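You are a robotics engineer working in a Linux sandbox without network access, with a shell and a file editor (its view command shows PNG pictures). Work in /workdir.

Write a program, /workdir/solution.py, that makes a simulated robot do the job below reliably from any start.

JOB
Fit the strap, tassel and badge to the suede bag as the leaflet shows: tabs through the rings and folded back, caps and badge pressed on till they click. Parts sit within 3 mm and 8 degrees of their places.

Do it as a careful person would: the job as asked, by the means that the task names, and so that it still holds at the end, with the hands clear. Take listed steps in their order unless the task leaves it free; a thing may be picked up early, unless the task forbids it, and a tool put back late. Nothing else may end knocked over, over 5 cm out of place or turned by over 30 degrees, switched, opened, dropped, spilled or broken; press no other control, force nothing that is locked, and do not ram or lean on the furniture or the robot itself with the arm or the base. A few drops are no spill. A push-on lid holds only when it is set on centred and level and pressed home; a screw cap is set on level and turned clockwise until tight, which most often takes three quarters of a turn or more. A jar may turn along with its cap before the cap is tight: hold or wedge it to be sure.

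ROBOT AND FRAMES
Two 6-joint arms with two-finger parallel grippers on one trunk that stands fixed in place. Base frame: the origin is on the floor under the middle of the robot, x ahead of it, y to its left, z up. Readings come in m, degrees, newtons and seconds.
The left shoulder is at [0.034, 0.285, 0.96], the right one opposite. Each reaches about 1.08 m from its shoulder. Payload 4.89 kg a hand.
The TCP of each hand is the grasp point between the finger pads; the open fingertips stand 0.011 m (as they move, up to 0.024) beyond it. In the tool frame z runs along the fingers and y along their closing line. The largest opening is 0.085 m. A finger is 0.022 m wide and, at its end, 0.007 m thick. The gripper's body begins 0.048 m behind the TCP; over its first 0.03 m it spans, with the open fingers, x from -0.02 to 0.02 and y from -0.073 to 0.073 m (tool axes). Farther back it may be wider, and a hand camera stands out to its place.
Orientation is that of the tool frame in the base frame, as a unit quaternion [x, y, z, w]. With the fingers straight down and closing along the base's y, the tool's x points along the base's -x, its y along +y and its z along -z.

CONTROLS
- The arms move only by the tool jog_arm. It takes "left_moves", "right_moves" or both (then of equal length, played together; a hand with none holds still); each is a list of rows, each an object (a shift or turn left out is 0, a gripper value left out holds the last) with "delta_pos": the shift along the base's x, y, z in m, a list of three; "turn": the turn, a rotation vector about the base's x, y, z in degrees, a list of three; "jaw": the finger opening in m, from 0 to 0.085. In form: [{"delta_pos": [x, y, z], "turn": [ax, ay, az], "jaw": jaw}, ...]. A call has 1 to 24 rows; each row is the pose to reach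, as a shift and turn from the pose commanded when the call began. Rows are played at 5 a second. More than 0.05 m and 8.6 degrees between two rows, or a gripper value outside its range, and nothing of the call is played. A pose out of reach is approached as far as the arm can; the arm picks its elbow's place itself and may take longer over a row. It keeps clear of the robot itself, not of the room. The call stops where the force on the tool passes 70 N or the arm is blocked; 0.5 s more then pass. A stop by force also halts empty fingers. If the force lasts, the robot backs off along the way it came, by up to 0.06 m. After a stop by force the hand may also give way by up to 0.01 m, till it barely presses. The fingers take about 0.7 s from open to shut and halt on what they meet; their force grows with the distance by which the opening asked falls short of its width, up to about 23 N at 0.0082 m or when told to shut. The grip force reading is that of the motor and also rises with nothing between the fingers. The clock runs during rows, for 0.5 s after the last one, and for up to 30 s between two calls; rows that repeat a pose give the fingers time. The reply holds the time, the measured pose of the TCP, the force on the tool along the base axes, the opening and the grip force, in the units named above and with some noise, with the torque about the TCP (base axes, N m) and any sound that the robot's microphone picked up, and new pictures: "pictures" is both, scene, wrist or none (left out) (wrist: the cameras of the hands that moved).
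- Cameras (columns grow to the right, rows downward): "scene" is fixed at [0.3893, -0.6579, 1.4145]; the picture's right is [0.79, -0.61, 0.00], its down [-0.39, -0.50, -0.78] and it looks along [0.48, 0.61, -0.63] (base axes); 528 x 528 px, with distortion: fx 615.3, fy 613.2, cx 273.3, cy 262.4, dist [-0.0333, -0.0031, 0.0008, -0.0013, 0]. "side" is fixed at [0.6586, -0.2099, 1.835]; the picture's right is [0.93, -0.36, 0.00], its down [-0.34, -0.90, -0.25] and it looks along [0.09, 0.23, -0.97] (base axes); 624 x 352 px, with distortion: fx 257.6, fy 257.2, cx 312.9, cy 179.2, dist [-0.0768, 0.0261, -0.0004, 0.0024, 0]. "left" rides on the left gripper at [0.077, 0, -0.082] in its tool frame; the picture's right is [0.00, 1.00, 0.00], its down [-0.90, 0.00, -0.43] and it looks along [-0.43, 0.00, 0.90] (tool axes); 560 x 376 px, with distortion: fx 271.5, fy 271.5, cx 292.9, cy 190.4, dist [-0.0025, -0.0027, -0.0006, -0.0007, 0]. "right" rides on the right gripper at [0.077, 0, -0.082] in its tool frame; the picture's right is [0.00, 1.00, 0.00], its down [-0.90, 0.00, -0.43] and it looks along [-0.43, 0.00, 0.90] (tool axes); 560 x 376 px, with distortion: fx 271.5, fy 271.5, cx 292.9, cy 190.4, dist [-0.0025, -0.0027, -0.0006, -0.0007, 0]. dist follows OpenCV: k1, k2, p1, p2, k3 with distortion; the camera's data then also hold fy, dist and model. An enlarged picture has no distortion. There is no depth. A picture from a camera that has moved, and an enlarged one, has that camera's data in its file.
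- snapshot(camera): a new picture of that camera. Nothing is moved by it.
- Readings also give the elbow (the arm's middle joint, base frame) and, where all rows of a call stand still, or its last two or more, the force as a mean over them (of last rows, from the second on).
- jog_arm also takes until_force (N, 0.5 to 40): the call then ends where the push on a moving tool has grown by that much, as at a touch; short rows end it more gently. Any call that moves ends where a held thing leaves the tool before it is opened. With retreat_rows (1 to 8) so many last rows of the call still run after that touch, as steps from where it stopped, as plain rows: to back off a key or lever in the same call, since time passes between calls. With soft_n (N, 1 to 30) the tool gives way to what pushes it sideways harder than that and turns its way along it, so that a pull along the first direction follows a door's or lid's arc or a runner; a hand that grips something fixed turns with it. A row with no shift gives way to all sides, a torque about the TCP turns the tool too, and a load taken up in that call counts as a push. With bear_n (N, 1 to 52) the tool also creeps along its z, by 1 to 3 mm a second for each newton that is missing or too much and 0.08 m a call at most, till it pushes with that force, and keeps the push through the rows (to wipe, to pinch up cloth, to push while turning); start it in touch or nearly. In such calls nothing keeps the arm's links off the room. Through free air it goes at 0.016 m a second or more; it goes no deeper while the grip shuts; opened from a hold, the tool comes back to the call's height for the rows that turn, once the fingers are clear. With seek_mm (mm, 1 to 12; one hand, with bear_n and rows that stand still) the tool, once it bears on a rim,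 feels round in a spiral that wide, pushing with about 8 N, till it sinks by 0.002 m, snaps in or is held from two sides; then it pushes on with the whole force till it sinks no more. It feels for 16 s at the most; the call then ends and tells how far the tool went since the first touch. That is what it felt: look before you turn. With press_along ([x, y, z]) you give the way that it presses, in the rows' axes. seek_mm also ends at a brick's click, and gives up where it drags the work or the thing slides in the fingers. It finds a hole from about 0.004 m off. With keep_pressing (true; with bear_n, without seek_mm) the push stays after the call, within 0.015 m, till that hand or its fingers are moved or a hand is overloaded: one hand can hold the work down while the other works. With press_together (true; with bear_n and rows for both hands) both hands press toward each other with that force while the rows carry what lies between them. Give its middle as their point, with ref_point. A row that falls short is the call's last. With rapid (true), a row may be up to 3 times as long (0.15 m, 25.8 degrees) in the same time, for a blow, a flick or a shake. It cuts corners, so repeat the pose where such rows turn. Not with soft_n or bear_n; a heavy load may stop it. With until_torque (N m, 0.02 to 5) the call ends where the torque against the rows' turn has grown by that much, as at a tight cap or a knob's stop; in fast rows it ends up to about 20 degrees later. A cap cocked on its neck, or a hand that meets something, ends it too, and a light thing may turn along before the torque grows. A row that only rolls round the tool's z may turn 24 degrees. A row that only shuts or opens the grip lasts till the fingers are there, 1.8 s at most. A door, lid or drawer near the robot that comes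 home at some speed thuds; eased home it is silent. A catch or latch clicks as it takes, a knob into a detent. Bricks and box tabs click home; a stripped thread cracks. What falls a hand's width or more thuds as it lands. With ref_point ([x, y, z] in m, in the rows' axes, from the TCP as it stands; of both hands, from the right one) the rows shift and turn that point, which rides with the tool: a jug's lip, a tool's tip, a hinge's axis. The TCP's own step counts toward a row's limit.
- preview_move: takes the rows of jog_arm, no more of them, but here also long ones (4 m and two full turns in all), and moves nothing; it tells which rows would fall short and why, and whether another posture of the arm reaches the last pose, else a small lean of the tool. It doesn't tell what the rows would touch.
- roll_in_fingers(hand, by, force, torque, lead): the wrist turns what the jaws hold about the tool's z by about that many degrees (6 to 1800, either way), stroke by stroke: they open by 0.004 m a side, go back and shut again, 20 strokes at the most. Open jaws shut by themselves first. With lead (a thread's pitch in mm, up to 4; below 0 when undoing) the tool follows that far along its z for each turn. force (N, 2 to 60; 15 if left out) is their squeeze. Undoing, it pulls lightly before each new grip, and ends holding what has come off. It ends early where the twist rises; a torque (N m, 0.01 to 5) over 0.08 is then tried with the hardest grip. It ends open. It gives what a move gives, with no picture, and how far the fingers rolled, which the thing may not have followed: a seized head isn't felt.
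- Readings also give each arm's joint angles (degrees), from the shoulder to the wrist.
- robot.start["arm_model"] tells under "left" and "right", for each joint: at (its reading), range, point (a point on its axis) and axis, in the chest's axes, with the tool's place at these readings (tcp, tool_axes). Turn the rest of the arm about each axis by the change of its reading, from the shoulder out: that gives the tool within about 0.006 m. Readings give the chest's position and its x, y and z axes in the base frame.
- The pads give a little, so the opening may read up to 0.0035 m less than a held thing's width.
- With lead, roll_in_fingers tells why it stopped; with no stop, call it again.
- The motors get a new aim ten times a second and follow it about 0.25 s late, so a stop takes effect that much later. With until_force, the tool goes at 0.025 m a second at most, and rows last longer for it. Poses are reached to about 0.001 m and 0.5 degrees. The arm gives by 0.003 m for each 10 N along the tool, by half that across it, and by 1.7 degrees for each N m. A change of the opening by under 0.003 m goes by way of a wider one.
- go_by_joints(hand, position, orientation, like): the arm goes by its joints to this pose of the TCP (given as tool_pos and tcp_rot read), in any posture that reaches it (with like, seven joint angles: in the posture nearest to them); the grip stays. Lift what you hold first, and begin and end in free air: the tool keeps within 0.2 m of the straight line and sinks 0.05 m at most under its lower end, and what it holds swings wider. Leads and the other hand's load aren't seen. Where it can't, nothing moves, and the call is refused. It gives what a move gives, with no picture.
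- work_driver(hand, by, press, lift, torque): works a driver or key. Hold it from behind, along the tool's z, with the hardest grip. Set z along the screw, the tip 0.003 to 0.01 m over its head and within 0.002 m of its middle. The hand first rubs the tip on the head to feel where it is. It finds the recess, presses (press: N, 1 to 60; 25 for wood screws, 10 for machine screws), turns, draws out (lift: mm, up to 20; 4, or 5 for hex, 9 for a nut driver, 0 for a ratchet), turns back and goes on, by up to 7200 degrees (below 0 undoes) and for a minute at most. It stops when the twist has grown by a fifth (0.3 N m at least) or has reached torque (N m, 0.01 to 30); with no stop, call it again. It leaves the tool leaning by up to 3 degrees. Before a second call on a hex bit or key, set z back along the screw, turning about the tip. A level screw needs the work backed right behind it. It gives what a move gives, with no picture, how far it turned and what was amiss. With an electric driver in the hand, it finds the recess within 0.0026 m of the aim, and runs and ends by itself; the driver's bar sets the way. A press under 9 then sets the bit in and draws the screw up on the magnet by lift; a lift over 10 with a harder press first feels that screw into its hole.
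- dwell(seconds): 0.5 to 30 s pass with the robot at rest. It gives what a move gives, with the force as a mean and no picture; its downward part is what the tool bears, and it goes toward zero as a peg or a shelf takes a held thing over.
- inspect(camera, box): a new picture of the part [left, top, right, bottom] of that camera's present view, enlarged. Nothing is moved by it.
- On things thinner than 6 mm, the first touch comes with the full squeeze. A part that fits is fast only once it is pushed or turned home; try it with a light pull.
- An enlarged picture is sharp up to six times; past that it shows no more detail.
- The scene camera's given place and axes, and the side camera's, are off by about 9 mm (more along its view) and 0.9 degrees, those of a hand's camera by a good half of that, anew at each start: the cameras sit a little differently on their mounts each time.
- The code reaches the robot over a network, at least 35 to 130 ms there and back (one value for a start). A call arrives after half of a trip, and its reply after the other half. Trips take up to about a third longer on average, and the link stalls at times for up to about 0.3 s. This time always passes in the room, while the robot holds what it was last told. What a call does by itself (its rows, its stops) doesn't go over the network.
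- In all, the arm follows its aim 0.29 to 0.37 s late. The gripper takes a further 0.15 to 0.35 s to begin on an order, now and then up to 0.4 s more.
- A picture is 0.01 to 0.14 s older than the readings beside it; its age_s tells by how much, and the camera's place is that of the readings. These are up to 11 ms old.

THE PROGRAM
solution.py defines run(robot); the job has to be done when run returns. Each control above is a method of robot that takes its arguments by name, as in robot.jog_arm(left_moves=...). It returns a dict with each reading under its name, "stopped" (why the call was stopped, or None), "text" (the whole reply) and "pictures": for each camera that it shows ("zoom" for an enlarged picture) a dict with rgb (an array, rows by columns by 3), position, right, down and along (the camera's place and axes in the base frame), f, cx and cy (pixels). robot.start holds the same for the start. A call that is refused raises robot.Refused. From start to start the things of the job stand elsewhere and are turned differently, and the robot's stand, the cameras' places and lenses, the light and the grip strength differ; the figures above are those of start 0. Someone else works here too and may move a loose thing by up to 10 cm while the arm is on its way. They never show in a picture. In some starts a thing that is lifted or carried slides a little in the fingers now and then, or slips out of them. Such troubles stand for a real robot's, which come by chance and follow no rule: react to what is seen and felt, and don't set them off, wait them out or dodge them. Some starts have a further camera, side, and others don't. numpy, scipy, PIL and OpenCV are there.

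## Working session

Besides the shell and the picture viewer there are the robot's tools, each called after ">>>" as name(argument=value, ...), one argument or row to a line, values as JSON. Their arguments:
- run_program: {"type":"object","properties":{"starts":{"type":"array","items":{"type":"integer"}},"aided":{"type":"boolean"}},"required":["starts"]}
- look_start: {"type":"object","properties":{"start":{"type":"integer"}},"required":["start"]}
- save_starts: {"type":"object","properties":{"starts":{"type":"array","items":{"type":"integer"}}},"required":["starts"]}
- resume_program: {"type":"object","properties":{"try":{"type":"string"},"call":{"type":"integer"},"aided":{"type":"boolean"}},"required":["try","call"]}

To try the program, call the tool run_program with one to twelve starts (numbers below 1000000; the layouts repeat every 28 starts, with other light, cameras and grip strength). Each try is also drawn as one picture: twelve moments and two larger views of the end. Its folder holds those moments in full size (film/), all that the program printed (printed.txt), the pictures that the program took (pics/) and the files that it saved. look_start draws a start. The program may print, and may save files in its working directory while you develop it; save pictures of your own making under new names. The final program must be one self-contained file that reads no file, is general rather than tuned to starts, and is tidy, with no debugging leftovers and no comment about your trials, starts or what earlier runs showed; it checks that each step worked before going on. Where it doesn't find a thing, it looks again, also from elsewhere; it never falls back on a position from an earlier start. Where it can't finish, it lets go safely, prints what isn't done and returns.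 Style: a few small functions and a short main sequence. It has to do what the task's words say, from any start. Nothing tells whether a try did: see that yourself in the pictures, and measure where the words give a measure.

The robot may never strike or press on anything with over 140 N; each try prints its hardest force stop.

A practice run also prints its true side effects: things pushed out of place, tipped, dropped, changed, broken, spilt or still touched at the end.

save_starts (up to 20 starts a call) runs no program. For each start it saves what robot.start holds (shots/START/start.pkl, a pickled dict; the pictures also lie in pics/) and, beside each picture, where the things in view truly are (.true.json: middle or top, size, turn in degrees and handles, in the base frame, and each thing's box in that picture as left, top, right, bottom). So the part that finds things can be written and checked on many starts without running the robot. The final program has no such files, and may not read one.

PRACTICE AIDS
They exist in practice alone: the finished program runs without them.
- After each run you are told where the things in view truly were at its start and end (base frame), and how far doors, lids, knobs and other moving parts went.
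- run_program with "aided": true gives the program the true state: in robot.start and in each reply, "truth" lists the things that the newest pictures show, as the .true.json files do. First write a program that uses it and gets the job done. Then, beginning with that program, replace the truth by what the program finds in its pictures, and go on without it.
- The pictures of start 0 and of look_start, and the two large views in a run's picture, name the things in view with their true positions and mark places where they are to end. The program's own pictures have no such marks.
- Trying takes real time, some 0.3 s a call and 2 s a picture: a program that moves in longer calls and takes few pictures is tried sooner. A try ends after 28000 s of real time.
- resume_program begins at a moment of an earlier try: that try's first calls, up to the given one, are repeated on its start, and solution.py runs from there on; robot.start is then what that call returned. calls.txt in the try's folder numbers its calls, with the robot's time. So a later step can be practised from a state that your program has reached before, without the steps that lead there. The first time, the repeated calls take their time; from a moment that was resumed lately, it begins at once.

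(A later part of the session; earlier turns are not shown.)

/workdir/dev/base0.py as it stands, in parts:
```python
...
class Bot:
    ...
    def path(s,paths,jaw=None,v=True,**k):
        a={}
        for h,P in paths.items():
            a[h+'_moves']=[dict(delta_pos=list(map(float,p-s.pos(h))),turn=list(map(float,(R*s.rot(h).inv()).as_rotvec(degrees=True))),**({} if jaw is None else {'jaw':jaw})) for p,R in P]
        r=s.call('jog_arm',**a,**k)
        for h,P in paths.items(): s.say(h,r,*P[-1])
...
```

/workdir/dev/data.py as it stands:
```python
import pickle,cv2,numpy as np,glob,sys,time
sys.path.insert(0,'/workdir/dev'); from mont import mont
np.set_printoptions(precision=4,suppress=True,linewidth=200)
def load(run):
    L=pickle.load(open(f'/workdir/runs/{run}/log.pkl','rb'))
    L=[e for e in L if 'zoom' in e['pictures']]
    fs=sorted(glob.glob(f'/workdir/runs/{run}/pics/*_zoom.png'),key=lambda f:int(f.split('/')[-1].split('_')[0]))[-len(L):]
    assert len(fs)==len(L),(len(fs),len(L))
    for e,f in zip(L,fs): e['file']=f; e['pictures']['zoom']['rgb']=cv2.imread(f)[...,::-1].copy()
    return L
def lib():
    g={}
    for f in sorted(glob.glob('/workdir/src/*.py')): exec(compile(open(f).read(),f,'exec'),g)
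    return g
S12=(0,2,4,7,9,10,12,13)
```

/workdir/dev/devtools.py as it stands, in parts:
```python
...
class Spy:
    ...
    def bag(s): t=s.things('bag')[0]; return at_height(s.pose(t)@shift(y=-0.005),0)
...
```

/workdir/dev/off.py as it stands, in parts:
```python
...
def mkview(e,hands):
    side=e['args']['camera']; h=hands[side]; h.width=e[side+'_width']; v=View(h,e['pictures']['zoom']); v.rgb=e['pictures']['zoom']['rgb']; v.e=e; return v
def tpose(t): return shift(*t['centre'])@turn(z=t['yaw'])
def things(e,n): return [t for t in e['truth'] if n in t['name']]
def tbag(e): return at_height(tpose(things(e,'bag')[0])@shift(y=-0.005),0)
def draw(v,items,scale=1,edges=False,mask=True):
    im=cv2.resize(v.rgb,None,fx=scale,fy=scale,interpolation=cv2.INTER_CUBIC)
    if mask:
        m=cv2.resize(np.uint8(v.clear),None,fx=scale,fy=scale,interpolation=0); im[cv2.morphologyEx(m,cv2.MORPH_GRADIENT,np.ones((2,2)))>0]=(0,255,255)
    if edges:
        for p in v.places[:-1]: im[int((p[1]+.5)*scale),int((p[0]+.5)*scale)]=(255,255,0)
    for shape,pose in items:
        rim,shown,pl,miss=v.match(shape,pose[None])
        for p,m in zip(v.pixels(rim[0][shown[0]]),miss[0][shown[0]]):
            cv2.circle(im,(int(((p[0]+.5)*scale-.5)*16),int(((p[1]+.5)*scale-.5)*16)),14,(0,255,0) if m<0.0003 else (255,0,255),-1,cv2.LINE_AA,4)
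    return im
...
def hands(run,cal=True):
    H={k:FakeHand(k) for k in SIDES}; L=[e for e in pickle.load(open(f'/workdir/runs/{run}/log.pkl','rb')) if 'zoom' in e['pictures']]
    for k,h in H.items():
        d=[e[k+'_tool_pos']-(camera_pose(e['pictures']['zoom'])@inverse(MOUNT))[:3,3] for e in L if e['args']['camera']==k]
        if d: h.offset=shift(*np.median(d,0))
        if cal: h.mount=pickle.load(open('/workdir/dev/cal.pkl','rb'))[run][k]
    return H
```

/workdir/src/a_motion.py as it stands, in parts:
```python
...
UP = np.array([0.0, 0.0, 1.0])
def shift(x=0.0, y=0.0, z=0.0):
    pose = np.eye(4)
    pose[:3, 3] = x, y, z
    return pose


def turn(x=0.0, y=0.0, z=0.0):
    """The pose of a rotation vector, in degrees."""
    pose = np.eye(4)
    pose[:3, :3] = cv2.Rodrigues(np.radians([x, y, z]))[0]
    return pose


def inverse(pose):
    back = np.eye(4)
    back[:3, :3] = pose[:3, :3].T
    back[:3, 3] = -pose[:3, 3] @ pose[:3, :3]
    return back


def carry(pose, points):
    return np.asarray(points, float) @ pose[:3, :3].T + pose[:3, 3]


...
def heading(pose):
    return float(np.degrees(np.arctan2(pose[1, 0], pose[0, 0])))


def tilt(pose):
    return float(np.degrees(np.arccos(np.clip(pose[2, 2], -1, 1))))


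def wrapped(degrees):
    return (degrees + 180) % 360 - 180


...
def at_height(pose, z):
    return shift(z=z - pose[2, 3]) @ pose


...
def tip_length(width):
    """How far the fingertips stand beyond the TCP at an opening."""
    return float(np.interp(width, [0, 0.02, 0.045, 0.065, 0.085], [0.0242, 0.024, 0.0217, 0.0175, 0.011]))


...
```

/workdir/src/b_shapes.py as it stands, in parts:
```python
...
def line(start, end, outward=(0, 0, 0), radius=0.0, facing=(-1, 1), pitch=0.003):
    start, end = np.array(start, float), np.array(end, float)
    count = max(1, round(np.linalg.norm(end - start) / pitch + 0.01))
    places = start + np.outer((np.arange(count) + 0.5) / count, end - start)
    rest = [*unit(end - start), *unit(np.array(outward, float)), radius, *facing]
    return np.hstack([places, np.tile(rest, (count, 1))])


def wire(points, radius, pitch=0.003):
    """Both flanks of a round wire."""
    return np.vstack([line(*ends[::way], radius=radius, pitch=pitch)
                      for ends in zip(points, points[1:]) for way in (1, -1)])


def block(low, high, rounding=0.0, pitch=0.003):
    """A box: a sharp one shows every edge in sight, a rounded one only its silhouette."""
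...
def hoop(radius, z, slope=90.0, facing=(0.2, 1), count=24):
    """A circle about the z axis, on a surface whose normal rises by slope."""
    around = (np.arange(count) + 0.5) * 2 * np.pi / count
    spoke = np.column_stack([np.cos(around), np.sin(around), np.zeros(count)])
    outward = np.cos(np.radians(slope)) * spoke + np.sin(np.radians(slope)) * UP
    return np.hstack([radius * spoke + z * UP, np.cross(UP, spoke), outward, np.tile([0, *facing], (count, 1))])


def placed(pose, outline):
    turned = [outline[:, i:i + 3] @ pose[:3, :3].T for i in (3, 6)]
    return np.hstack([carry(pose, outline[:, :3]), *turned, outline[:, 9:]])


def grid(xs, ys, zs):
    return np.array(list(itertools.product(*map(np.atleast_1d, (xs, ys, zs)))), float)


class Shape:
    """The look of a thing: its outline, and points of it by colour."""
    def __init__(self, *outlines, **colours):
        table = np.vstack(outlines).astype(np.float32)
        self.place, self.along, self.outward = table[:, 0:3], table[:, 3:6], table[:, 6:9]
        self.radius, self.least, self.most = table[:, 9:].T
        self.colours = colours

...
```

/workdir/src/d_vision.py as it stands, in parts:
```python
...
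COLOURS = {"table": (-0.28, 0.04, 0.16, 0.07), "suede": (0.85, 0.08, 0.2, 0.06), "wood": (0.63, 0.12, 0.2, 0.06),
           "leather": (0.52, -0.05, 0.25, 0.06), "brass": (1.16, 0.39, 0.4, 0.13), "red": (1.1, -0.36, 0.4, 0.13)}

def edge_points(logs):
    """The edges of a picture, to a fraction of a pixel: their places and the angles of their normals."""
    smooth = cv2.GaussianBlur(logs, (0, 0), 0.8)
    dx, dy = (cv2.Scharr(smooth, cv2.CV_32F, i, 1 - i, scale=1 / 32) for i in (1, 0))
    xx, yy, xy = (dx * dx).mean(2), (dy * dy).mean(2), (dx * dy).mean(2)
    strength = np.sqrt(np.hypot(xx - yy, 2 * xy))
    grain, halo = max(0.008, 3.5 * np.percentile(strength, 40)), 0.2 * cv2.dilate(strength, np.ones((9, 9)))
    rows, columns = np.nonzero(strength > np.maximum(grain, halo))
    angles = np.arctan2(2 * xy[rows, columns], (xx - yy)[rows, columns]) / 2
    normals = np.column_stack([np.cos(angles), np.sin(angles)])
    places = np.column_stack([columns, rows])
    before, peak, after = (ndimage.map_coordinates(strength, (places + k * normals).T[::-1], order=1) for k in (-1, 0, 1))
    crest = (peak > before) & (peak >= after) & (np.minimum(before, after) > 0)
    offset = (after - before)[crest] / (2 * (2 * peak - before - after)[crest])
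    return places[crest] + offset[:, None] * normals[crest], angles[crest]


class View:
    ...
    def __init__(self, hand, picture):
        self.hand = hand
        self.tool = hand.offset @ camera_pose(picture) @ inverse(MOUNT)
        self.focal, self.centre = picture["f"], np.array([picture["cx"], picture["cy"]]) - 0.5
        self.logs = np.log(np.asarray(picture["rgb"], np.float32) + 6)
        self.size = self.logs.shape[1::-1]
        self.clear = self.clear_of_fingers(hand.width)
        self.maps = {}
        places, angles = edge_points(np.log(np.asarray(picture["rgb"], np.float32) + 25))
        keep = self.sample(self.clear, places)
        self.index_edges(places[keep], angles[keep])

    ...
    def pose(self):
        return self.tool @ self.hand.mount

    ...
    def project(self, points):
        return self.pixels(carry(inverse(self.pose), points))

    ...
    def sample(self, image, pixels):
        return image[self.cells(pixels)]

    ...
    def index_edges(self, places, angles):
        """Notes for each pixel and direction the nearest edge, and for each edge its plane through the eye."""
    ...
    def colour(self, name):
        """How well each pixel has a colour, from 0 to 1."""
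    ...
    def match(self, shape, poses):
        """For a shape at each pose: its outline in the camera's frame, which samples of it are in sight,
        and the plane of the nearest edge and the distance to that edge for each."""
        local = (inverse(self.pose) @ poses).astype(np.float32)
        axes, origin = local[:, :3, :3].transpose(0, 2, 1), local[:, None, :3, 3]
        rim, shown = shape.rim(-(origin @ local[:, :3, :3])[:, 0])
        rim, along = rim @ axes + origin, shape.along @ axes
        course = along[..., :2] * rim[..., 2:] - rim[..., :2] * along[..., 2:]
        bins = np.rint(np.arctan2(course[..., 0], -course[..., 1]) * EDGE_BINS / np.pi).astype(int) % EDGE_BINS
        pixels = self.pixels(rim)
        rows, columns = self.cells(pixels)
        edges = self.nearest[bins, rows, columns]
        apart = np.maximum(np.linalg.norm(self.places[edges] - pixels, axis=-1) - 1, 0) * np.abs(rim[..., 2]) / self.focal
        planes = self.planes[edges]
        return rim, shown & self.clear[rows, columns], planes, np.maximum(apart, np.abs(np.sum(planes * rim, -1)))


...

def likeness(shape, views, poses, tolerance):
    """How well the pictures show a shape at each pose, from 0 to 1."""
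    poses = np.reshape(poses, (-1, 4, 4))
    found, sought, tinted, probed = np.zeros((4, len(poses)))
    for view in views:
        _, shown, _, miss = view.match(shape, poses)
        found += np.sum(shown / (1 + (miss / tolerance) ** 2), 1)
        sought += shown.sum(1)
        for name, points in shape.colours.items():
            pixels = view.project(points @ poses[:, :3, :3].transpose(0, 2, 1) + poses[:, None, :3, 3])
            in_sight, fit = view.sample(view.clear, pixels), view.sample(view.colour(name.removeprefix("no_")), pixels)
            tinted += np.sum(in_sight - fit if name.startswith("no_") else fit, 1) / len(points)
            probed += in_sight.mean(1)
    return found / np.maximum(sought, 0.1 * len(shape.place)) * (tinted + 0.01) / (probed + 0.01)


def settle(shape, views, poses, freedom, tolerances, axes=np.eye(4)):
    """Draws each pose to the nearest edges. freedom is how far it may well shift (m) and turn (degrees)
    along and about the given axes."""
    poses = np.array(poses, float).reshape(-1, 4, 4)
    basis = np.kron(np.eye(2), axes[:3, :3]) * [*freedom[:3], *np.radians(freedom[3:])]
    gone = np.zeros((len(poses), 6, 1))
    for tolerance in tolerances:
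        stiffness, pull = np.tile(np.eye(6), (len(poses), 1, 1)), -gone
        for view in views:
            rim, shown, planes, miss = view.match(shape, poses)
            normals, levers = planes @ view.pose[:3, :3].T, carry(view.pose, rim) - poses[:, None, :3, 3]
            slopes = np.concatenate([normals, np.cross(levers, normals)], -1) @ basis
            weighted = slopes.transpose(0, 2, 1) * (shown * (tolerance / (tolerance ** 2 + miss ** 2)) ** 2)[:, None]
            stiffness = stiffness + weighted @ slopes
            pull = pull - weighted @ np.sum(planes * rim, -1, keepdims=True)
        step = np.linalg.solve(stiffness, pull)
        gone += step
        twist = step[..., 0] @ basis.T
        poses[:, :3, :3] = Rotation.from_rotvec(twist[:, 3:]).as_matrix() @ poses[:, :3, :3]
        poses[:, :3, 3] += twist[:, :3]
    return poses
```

View /workdir/v/b.png

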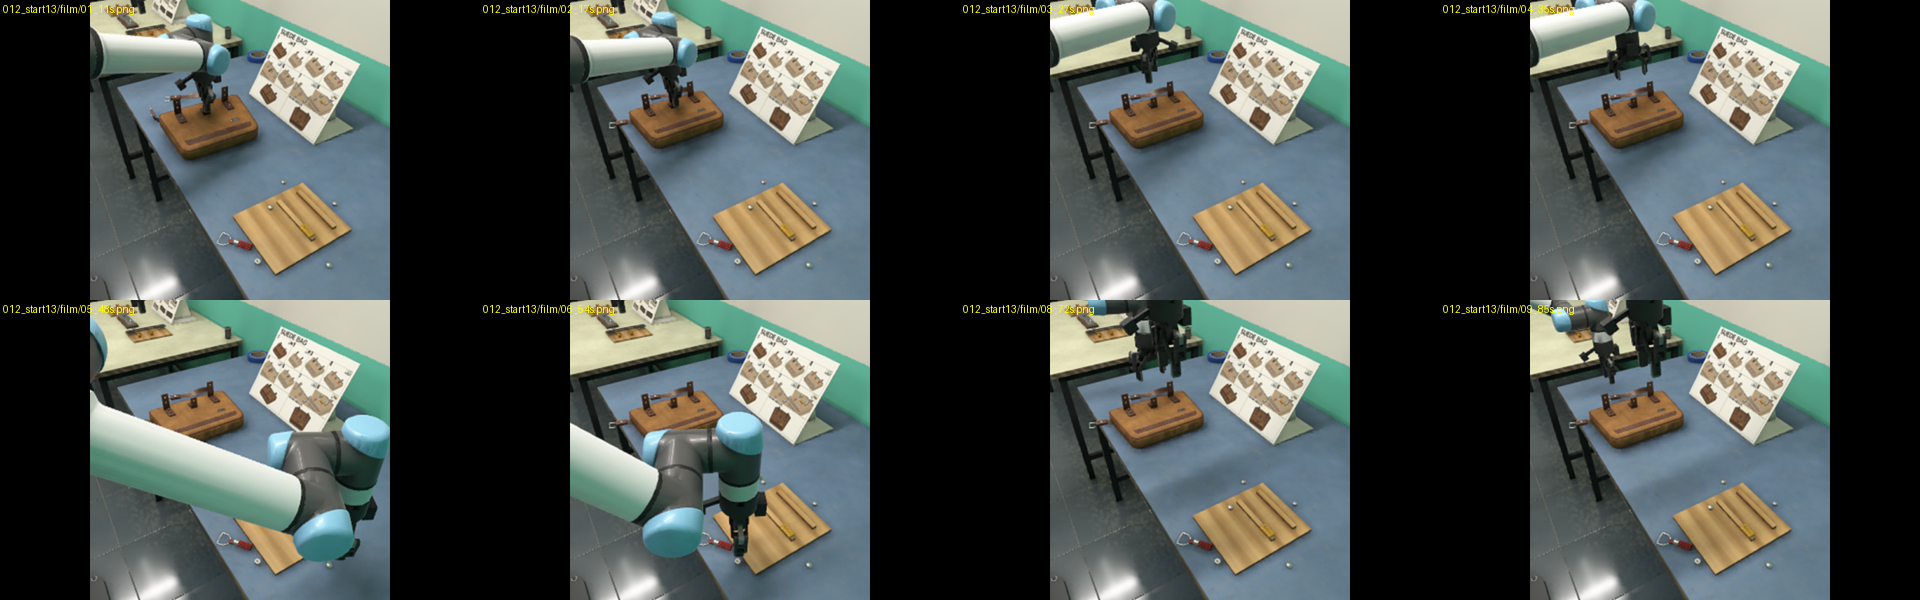

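```bash
cd /workdir && cat > src/c_things.py <<'E'


# ---------------------------------------------------------------- the things of the job

TABLE = 0.74
BOARD_TOP, RAIL_TOP, BAG_TOP = TABLE + 0.009, TABLE + 0.018, TABLE + 0.056
STUD_TOP = 0.0135


class Tab:
    """A tab of the bag. In the frame of its root it folds toward -y, and its part lies toward +y."""

    def __init__(self, name, root, length, studs):
        self.name, self.root, self.length = name, root, length
        self.studs = [at_height(root @ shift(y=-distance), 0) for distance in studs]
        base = block((-0.0123, -0.0125, -0.0067), (0.0123, 0.0005 - length, -0.0015))
        stud = np.vstack([hoop(0.0016, STUD_TOP - 0.0012, 45, (-0.7, 1), 12), wire([(0, 0, 0.009), (0, 0, 0.012)], 0.00165, 0.001)])
        self.base = np.vstack([placed(root, base), *(placed(pose, stud) for pose in self.studs)])
        blade = block((-0.0122, -0.00135, 0), (0.0122, 0.00135, length))
        holes = [placed(shift(z=distance + 0.001) @ turn(x=side), hoop(0.0032, 0.00135, facing=(0.4, 1), count=12))
                 for distance in studs for side in (90, -90)]
        self.shape = Shape(blade[blade[:, 2] > 0.001], *holes, leather=grid([-0.008, 0.008], 0, np.linspace(0.3, 0.9, 5) * length))

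    def blade(self, fold):
        return self.root @ turn(x=fold)


class Part:
    """A kind of loose part: how it looks, how it may lie and where it can be held."""

    def __init__(self, name, shape, size, colour, heart, rests, holds, width, contact):
        self.name, self.shape, self.size = name, shape, np.array(size)
        self.colour, self.heart = colour, np.array(heart)   # what it is spotted by, and where that is on it
        self.rests = rests                                  # its poses on level ground
        self.holds, self.width = holds, width               # frames whose y is a closing line
        self.contact = contact                              # where the pads bear, in such a frame


def d_ring(bar, upto):
    arc = [(0.01685 * np.cos(a), bar + 0.0112 + 0.0167 * np.sin(a), 0) for a in np.radians(np.arange(0, upto + 1, 10))]
    side = np.array([(0.01685, bar + 0.002, 0), *arc])
    return np.vstack([wire(points, 0.0016) for points in (side, side * (-1, 1, 1), [(-0.015, bar, 0), (0.015, bar, 0)])])


def facing_up(points, way=1):
    """Coloured points that show from one side only."""
    return np.hstack([points, np.tile(way * UP, (len(points), 1))])


def bag_shape(*more):
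    piping = [[(-0.105, y, -0.004), (0.105, y, -0.004)] for y in (0.1032, -0.1093)]
    piping += [[(side * 0.1397, -0.07, -0.004), (side * 0.152, 0.08, -0.004)] for side in (1, -1)]
    band = [line((-0.105, y, 0.0006), (0.105, y, 0.0006), pitch=0.004) for y in (-0.0647, -0.0901)]
    band += [line((side * 0.1199, -0.066, 0.0006), (side * 0.1177, -0.08, 0.0006)) for side in (1, -1)]
    plate = placed(PLATE, block((-0.0161, -0.0061, 0.0003), (0.0161, 0.0061, 0.0035)))
    return Shape(*(wire(ends, 0.00155, 0.007) for ends in piping), *band, plate, *(tab.base for tab in TABS), *more,
                 suede=grid([-0.125, -0.05, -0.03, 0.03, 0.05, 0.125], np.linspace(-0.05, 0.085, 5), 0),
                 leather=np.vstack([grid(np.linspace(-0.1, 0.1, 9), -0.078, 0), grid([-0.09, 0.09], [0.025, 0.043], 0.005)]))


def cap_shape():
    profile = [(0.007, 0, 0.002), (0.0055, 0, 0.0034), (0.003, 0, 0.0046), (0, 0, 0.005)]
    ribs = np.vstack([line(low, high, np.cross((0, 1, 0), np.subtract(high, low)), facing=(-0.1, 0.1), pitch=0.0015)
                      for low, high in zip(profile, profile[1:])])
    return Shape(hoop(0.00697, -0.005, -45, (-0.71, 1), 36), hoop(0.007, 0.002, 22, (-0.38, 1), 36),
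                 hoop(0.0022, -0.005, -90, count=20), wire([(0, 0, -0.0045), (0, 0, 0.0015)], 0.007, 0.0012),
                 *(placed(turn(z=around), ribs) for around in range(0, 360, 30)),
                 chrome=grid([-0.003, 0, 0.003], [-0.003, 0, 0.003], 0), no_chrome=hoop(0.012, 0, count=12)[:, :3])


def rolls(*degrees):
    return [turn(y=each) for each in degrees]


FAR_TAB = Tab("right-hand tab", shift(0.09, 0.075, 0.007), 0.0564, (0.021, 0.043))
NEAR_TAB = Tab("left-hand tab", shift(-0.09, 0.075, 0.007), 0.0564, (0.021, 0.043))
MIDDLE_TAB = Tab("middle tab", shift(0, 0.029, 0.007) @ turn(z=180), 0.0372, (0.024,))
STRAP_TABS, TABS = (FAR_TAB, NEAR_TAB), (FAR_TAB, NEAR_TAB, MIDDLE_TAB)
PLATE = shift(0.0749, -0.0369, 0)
BAG = bag_shape()
BAG_CORNERS = np.array([(side * x, y, 0) for side in (1, -1) for x, y in
                        ((0.11, -0.111), (0.139, -0.092), (0.156, 0.092), (0.135, 0.12))])

RAILS = [((-0.075, y - 0.007, 0), (0.075, y + 0.007, RAIL_TOP - BOARD_TOP)) for y in (0.011, 0.0812)]
BOARD = Shape(block((-0.1, -0.1197, -0.009), (0.1, 0.1197, 0), 0.0005, 0.008), *(block(*rail, pitch=0.008) for rail in RAILS),
              wood=grid(np.linspace(-0.085, 0.085, 5), np.linspace(-0.105, 0.105, 6), 0),
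              no_wood=np.vstack([grid([-0.115, 0.115], [-0.08, 0, 0.08], -0.009), grid([-0.07, 0, 0.07], [-0.135, 0.135], -0.009)]))

RING = Part(
    "strap ring",
    Shape(d_ring(-0.032, 40), block((-0.0118, -0.0088, -0.0048), (0.0118, 0.033, 0.0048), 0.002),
          placed(shift(y=0.0128), hoop(0.0036, 0.0066, facing=(-0.05, 1), count=16)),
          leather=np.vstack([facing_up(grid([-0.006, 0.006], [-0.003, 0.003, 0.022, 0.028], 0), 0),
                             facing_up(grid([-0.001, 0.001], [0.012, 0.014], -0.006), -1)]),
          no_leather=grid([-0.008, 0, 0.008], [-0.02, -0.026], 0)),
    size=(0.037, 0.067, 0.01), colour="leather", heart=(0, 0.008, 0),
    rests=[shift(z=z) @ turn(y=roll) for z, roll in ((0.005, 0), (0.005, 180), (0.016, 90), (0.016, -90))],
    holds=[shift(y=0.015) @ turn(z=90)], width=0.024, contact=grid(np.linspace(-0.02, 0.016, 10), 0, [-0.003, -0.001, 0.001, 0.003]))

TASSEL = Part(
    "tassel",
    Shape(d_ring(-0.042, 70), *(wire([(0, start, 0), (0, end, 0)], radius) for start, end, radius in
                                ((-0.015, -0.005, 0.00485), (0.002, 0.011, 0.0079), (0.013, 0.04, 0.0084))),
          placed(turn(x=-90), np.vstack([hoop(0.0079, 0.011, 0), hoop(0.0084, 0.0431, 0)])),
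          red=grid([-0.003, 0.003], [-0.01, 0.018, 0.025, 0.032, 0.039], 0), no_red=grid([-0.003, 0.003], [-0.03, 0.006], 0)),
    size=(0.037, 0.087, 0.016), colour="red", heart=(0, 0.027, 0),
    rests=[shift(z=z) @ turn(y=roll) for z, roll in ((0.007, 0), (0.012, 35), (0.012, -35))],
    holds=[shift(y=0.014) @ roll @ turn(z=90) for roll in rolls(0, 12, -12, 24, -24)], width=0.0155,
    contact=grid(np.linspace(-0.012, 0.026, 10), 0, [-0.003, -0.001, 0.001]))

BADGE = Part(
    "badge",
    Shape(block((-0.0189, -0.009, -0.0035), (0.0189, 0.009, 0.0038), 0.0015),
          brass=grid(np.linspace(-0.015, 0.015, 5), [-0.005, 0.005], 0.0035)),
    size=(0.038, 0.018, 0.007), colour="brass", heart=(0, 0, 0), rests=[shift(z=0.0035)],
    holds=[shift()], width=0.018, contact=grid(np.linspace(-0.009, 0.009, 7), 0, [-0.0015, -0.0005, 0.0005, 0.0015, 0.0025]))

CAP = Part(
    "cap", cap_shape(), size=(0.014, 0.014, 0.01), colour="chrome", heart=(0, 0, 0),
    rests=[shift(z=z) @ turn(y=roll) for z, roll in ((0.005, 0), (0.005, 180), (0.007, 86))],
    holds=[shift(z=-0.001) @ turn(z=around) for around in range(0, 180, 15)], width=0.0136,
    contact=grid([-0.0015, 0.0015], 0, np.linspace(-0.0025, 0.003, 8)))


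def finger_pieces(width, margin=0.0):
    """The corners of convex pieces that enclose the fingers, in the tool's frame."""
    tip, inner = tip_length(width), width / 2
    sections = [(tip + margin, 0.008, inner, inner + 0.007), (tip - 0.003, 0.011, inner, inner + 0.0075),
                (tip - 0.014, 0.011, inner, inner + 0.013), (tip - 0.039, 0.011, inner, inner + 0.02),
                (tip - 0.043, 0.018, inner, inner + 0.028), (-0.05, 0.02, 0.012, max(inner + 0.031, 0.066))]
    rings = [grid([-half - margin, half + margin], [near - margin, far + margin], z) for z, half, near, far in sections]
    return [np.vstack(pair) * (1, side, 1) for pair in zip(rings, rings[1:]) for side in (1, -1)]
E
python - <<'E'
s=open('src/b_shapes.py').read()
s=s.replace("""        table = np.vstack(outlines).astype(np.float32)
""","""        self.outline = table = np.vstack(outlines).astype(np.float32)
""").replace("self.colours = colours","self.colours = {name: np.pad(points, ((0, 0), (0, 6 - points.shape[1]))) for name, points in colours.items()}")
open('src/b_shapes.py','w').write(s)
s=open('src/d_vision.py').read()
s=s.replace('''"red": (1.1, -0.36, 0.4, 0.13)}''','''"red": (1.1, -0.36, 0.4, 0.13),
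           "chrome": (0.03, 0.08, 0.17, 0.17)}''')
s=s.replace('their places and the angles of their normals."""','their places, their normals\' angles, their weights."""')
s=s.replace("normals[crest], angles[crest]","normals[crest], angles[crest], 1 / (1 + (0.015 / peak[crest]) ** 2)")
s=s.replace("places, angles = edge_points","places, angles, weights = edge_points").replace("self.index_edges(places[keep], angles[keep])","self.weights = np.append(weights[keep], 0)\n        self.index_edges(places[keep], angles[keep])")
s=s.replace("""        return rim, shown & self.clear[rows, columns], planes, np.maximum(apart, np.abs(np.sum(planes * rim, -1)))""",
"""        miss = np.maximum(apart, np.abs(np.sum(planes * rim, -1)))
        return rim, shown & self.clear[rows, columns], planes, self.weights[edges], miss""")
s=s.replace("and the plane of the nearest edge and the distance to that edge for each.","and for each the nearest edge's plane, weight and distance.")
a=s.index("def likeness"); b=s.index("def settle")
s=s[:a]+'''def colour_likeness(shape, views, poses):
    """How well the colours at each pose are the shape's, from 0 to 1."""
    shares = []
    for name, table in shape.colours.items():
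        points, normals = (table[:, i:i + 3] @ poses[:, :3, :3].transpose(0, 2, 1) for i in (0, 3))
        points = points + poses[:, None, :3, 3]
        fitting, probed = 0.05, 0.1
        for view in views:
            pixels = view.project(points)
            in_sight = view.sample(view.clear, pixels) & (np.sum(normals * (view.pose[:3, 3] - points), -1) >= 0)
            fit = view.sample(view.colour(name.removeprefix("no_")), pixels)
            fitting = fitting + np.sum(in_sight * (1 - fit if name.startswith("no_") else fit), 1)
            probed = probed + in_sight.sum(1)
        shares.append(fitting / probed)
    return np.mean(shares, 0)


def likeness(shape, views, poses, tolerance):
    """How well the pictures show a shape at each pose, from 0 to 1."""
    poses = np.reshape(poses, (-1, 4, 4))
    found, sought = 0.0, 0.0
    for view in views:
        _, shown, _, weights, miss = view.match(shape, poses)
        found = found + np.sum(shown * weights / (1 + (miss / tolerance) ** 2), 1)
        sought = sought + shown.sum(1) + 12 * shown.any(1)
    return found / np.maximum(sought, 1) * colour_likeness(shape, views, poses)


'''+s[b:]
s=s.replace("rim, shown, planes, miss = view.match","rim, shown, planes, weights, miss = view.match").replace("(shown * (tolerance /","(shown * weights * (tolerance /")
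s+='''

def search(shape, views, seeds, freedom, reach, tolerance, count=1, axes=np.eye(4)):
    """The best fits that lie apart, as (likeness, pose), from seeds that are off by up to reach."""
    poses = np.reshape(seeds, (-1, 4, 4))
    for keep, tolerances in zip((48, 16, 6), np.split(np.geomspace(reach, tolerance, 12), 3)):
        scores = np.concatenate([likeness(shape, views, poses[i:i + 200], tolerances[0]) for i in range(0, len(poses), 200)])
        poses = settle(shape, views, poses[np.concatenate(clusters(poses, scores, count, keep))], freedom, tolerances, axes)
    scores = likeness(shape, views, poses, tolerance)
    return [(float(scores[best]), poses[best]) for best, in clusters(poses, scores, count, 1)]


def clusters(poses, scores, count, keep):
    """The indices of the best poses, round each of the best places."""
    order = np.argsort(-scores)
    groups = []
    while len(order) and len(groups) < count:
        near = np.linalg.norm(poses[order, :3, 3] - poses[order[0], :3, 3], axis=1) < (0.012 if count > 1 else 9)
        groups.append(order[near][:max(1, keep // min(count, 4))])
        order = order[~near]
    return groups
'''
open('src/d_vision.py','w').write(s)
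s=open('dev/off.py').read()
s=s.replace("rim,shown,pl,miss=","rim,shown,pl,wt,miss=")
open('dev/off.py','w').write(s)
E
cat > src/e_finding.py <<'E'


# ---------------------------------------------------------------- finding things

FLAT, LOOSE = (0.01, 0.01, 0.0001, 0, 0, 10), (0.01, 0.01, 0.003, 6, 6, 10)
AREA_CORNER, AREA_SIZE = np.array([0.44, -0.86]), np.array([0.72, 1.72])


def area_cells(cell, z):
    """The middles of the cells of a plan of the work area."""
    xs, ys = (corner + cell * np.arange(round(size / cell)) for corner, size in zip(AREA_CORNER, AREA_SIZE))
    return np.dstack([*np.meshgrid(xs, ys, indexing="ij"), np.full((len(xs), len(ys)), z)])


def colour_plan(views, colour, cells):
    """The most that any picture shows of a colour at each cell; -1 where none shows the cell."""
    plans = []
    for view in views:
        pixels = view.project(cells)
        plans.append(np.where(view.sample(view.clear, pixels), view.sample(view.colour(colour), pixels), -1))
    return np.max(plans, 0).astype(np.float32)


def spots(views, colour, z, size, count, allowed=None):
    """Where patches of a colour and of about a size are, the clearest first."""
    cell = max(0.002, size / 12)
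    cells = area_cells(cell, z)
    plan = colour_plan(views, colour, cells).clip(0)
    patch = cv2.GaussianBlur(plan, (0, 0), 0.25 * size / cell)
    patch -= cv2.morphologyEx(patch, cv2.MORPH_OPEN, np.ones((round(2 * size / cell) | 1,) * 2))
    peaks = (patch > 0.1) & (patch == ndimage.maximum_filter(patch, round(0.5 * size / cell)))
    found = cells[peaks][np.argsort(-patch[peaks])]
    return (found[allowed(found)] if allowed else found)[:count]


def scattered(poses, spread, step, heights=0.0):
    """Copies of poses, shifted over a square."""
    span = np.arange(-spread, spread + step / 2, step)
    return np.array([shift(*offset) for offset in grid(span, span, heights)])[:, None] @ np.reshape(poses, (-1, 4, 4))


def lying_poses(part, ground, yaw_step):
    """The ways a part may lie with its heart over a point of the ground."""
    poses = np.array([turn(z=yaw) for yaw in range(0, 360, yaw_step)])[:, None] @ np.array(part.rests)
    return shift(*ground) @ poses.reshape(-1, 4, 4) @ shift(*-part.heart)


def find_flat(shape, views, colour, z):
    """The likeness and pose of a large thing that lies level with its top at height z."""
    seeds = [shift(*spot) @ turn(z=yaw) for spot in spots(views, colour, z, 0.2, 3) for yaw in range(0, 360, 12)]
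    if not seeds:
        return 0.0, None
    seeds = scattered(seeds, 0.06, 0.015).reshape(-1, 4, 4)
    seeds = seeds[np.argsort(-colour_likeness(shape, views, seeds))[:150]]
    return max((search(shape, [view], seeds, (0.02, 0.02, 0.001, 0.1, 0.1, 10), 0.012, 0.001)[0] for view in views
                if view.sample(view.clear, view.project(seeds[0, :3, 3]))), key=lambda fit: fit[0], default=(0.0, None))
E
cat > /tmp/t.py <<'E'
import sys; sys.path.insert(0,'dev')
from off import *
def err(P,T): return ((P-T)[:2,3]*1000).round(1).tolist(),round(wrapped(heading(P)-heading(T)),1)
for s in S12:
    r=f'012_start{s}'; L=load(r); H=hands(r,False); V=[mkview(e,H) for e in L if e['tag']=='survey0']
    t=time.time(); sc,P=find_flat(BAG,V,'suede',BAG_TOP); t1=time.time(); sb,Q=find_flat(BOARD,V,'wood',BOARD_TOP)
    print(s,'bag',round(sc,2),err(P,tbag(V[0].e)),'board',round(sb,2),err(Q,tpose(things([e for e in L if things(e,'board')][0],'board')[0])),round(t1-t,2),round(time.time()-t1,2))
    if s in(10,13): continue
    H=hands(r); B=at_height(tbag([e for e in L if e['tag']=='cal'][0]),BAG_TOP)
    def allowed(p): q=carry(inverse(B),p); return ~((abs(q[:,0])<.155)&(abs(q[:,1])<.115))&(p[:,0]>.56)&(p[:,0]<1.05)
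    for part,side,n,c in((RING,'left',60,4),(CAP,'right',20,8),(TASSEL,'right',3,1),(BADGE,'right',3,1)):
        V=[mkview(e,H) for e in L if e['tag']=='tile' and e['args']['camera']==side]; t=time.time()
        sp=spots(V,part.colour,TABLE+(.012 if part is not BADGE else .024),min(part.width,.014),n,allowed)
        def ground(p): q=carry(inverse(Q),p); return [p[0],p[1],RAIL_TOP if part is BADGE else BOARD_TOP if abs(q[0])<.1 and abs(q[1])<.12 else TABLE]
        seeds=np.concatenate([lying_poses(part,ground(p),20 if part is not CAP else 90) for p in sp])
        F=search(part.shape,V,seeds,FLAT if part is CAP else LOOSE,.005,.0007,c); T={tuple(t['centre']):t for v in V for t in things(v.e,part.name)}; o=[]
        for sc,P in F:
            tt=min(T.values(),key=lambda t:np.linalg.norm(t['centre']-P[:3,3])); o.append(f"{sc:.2f}:{np.linalg.norm(tt['centre']-P[:3,3])*1000:.0f}mm t{tilt(P):.0f}/{tt['tilt']}")
        print('   ',part.name,len(sp),*o,round(time.time()-t,2),sep=' | ')
E
python /tmp/t.py
```

```text
0 bag 0.58 ([-3.3, 5.0], -0.4) board 0.71 ([-2.4, 3.9], -0.1) 0.26 0.14
    | strap ring | 60 | 0.68:3mm t2/0 | 0.50:17mm t115/0 | 0.41:2mm t176/0 | 0.20:71mm t85/0 | 0.38
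    | cap | 20 | 0.45:1mm t0/0 | 0.43:0mm t0/0 | 0.28:3mm t0/87 | 0.23:1mm t0/0 | 0.23:95mm t180/0 | 0.20:90mm t86/0 | 0.17:74mm t86/0 | 0.14:92mm t86/0 | 0.11
    | tassel | 2 | 0.48:3mm t7/9 | 0.07
    | badge | 2 | 0.42:1mm t4/0 | 0.05
2 bag 0.63 ([2.7, 5.3], -0.1) board 0.65 ([-0.2, 5.6], -0.6) 0.24 0.1
    | strap ring | 60 | 0.54:3mm t12/0 | 0.45:7mm t165/0 | 0.20:64mm t88/0 | 0.36
    | cap | 20 | 0.50:1mm t0/0 | 0.48:1mm t0/180 | 0.47:0mm t0/0 | 0.42:1mm t0/0 | 0.38:118mm t0/180 | 0.36:1mm t0/0 | 0.18:442mm t86/0 | 0.16:442mm t86/0 | 0.11
    | tassel | 3 | 0.48:2mm t1/0 | 0.07
    | badge | 3 | 0.34:3mm t4/0 | 0.06
4 bag 0.6 ([-8.7, -3.4], -0.3) board 0.71 ([-2.3, 0.0], 0.4) 0.24 0.1
    | strap ring | 46 | 0.66:2mm t4/0 | 0.46:9mm t90/98 | 0.25:96mm t86/0 | 0.21:38mm t87/0 | 0.28
    | cap | 20 | 0.46:1mm t0/0 | 0.40:0mm t0/0 | 0.36:3mm t180/0 | 0.32:0mm t0/0 | 0.29:172mm t0/0 | 0.19:383mm t86/0 | 0.16:175mm t86/0 | 0.14:185mm t86/0 | 0.11
    | tassel | 3 | 0.62:1mm t4/0 | 0.07
    | badge | 3 | 0.41:2mm t5/0 | 0.05
7 bag 0.55 ([-9.5, -7.9], -0.7) board 0.69 ([0.6, -7.9], -0.2) 0.23 0.1
    | strap ring | 45 | 0.70:4mm t3/0 | 0.31:26mm t96/0 | 0.25:80mm t93/0 | 0.22:45mm t83/0 | 0.29
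    | cap | 20 | 0.54:0mm t0/0 | 0.41:1mm t0/0 | 0.40:1mm t0/0 | 0.34:3mm t180/0 | 0.25:52mm t0/0 | 0.20:69mm t86/0 | 0.18:347mm t86/0 | 0.12:90mm t86/0 | 0.11
    | tassel | 2 | 0.52:2mm t5/0 | 0.07
    | badge | 3 | 0.41:4mm t10/0 | 0.05
9 bag 0.68 ([7.3, 1.4], 0.0) board 0.66 ([11.8, 0.0], 0.3) 0.22 0.1
    | strap ring | 37 | 0.65:5mm t173/180 | 0.54:2mm t16/0 | 0.13:76mm t89/180 | 0.25
    | cap | 20 | 0.55:1mm t0/0 | 0.50:10mm t0/0 | 0.41:126mm t86/0 | 0.41:1mm t0/0 | 0.40:1mm t0/0 | 0.38:4mm t180/0 | 0.20:401mm t86/0 | 0.13:121mm t86/0 | 0.11
    | tassel | 3 | 0.67:4mm t1/0 | 0.07
    | badge | 3 | 0.42:5mm t3/0 | 0.05
10 bag 0.59 ([1.1, 0.8], -0.2) board 0.62 ([0.5, -2.2], 0.1) 0.24 0.1
12 bag 0.58 ([-3.3, 2.0], -0.3) board 0.62 ([-2.1, 4.9], 0.6) 0.21 0.1
    | strap ring | 54 | 0.30:108mm t89/0 | 0.26:83mm t93/0 | 0.34
    | cap | 20 | 0.55:1mm t0/180 | 0.51:1mm t0/0 | 0.50:0mm t0/0 | 0.42:1mm t0/0 | 0.34:134mm t0/180 | 0.21:2mm t180/85 | 0.16:120mm t86/0 | 0.13:89mm t86/0 | 0.11
    | tassel | 2 | 0.57:5mm t5/8 | 0.07
    | badge | 2 | 0.60:4mm t2/0 | 0.05
13 bag 0.62 ([4.8, -7.2], -0.1) board 0.68 ([2.3, -11.1], -0.4) 0.23 0.1
```

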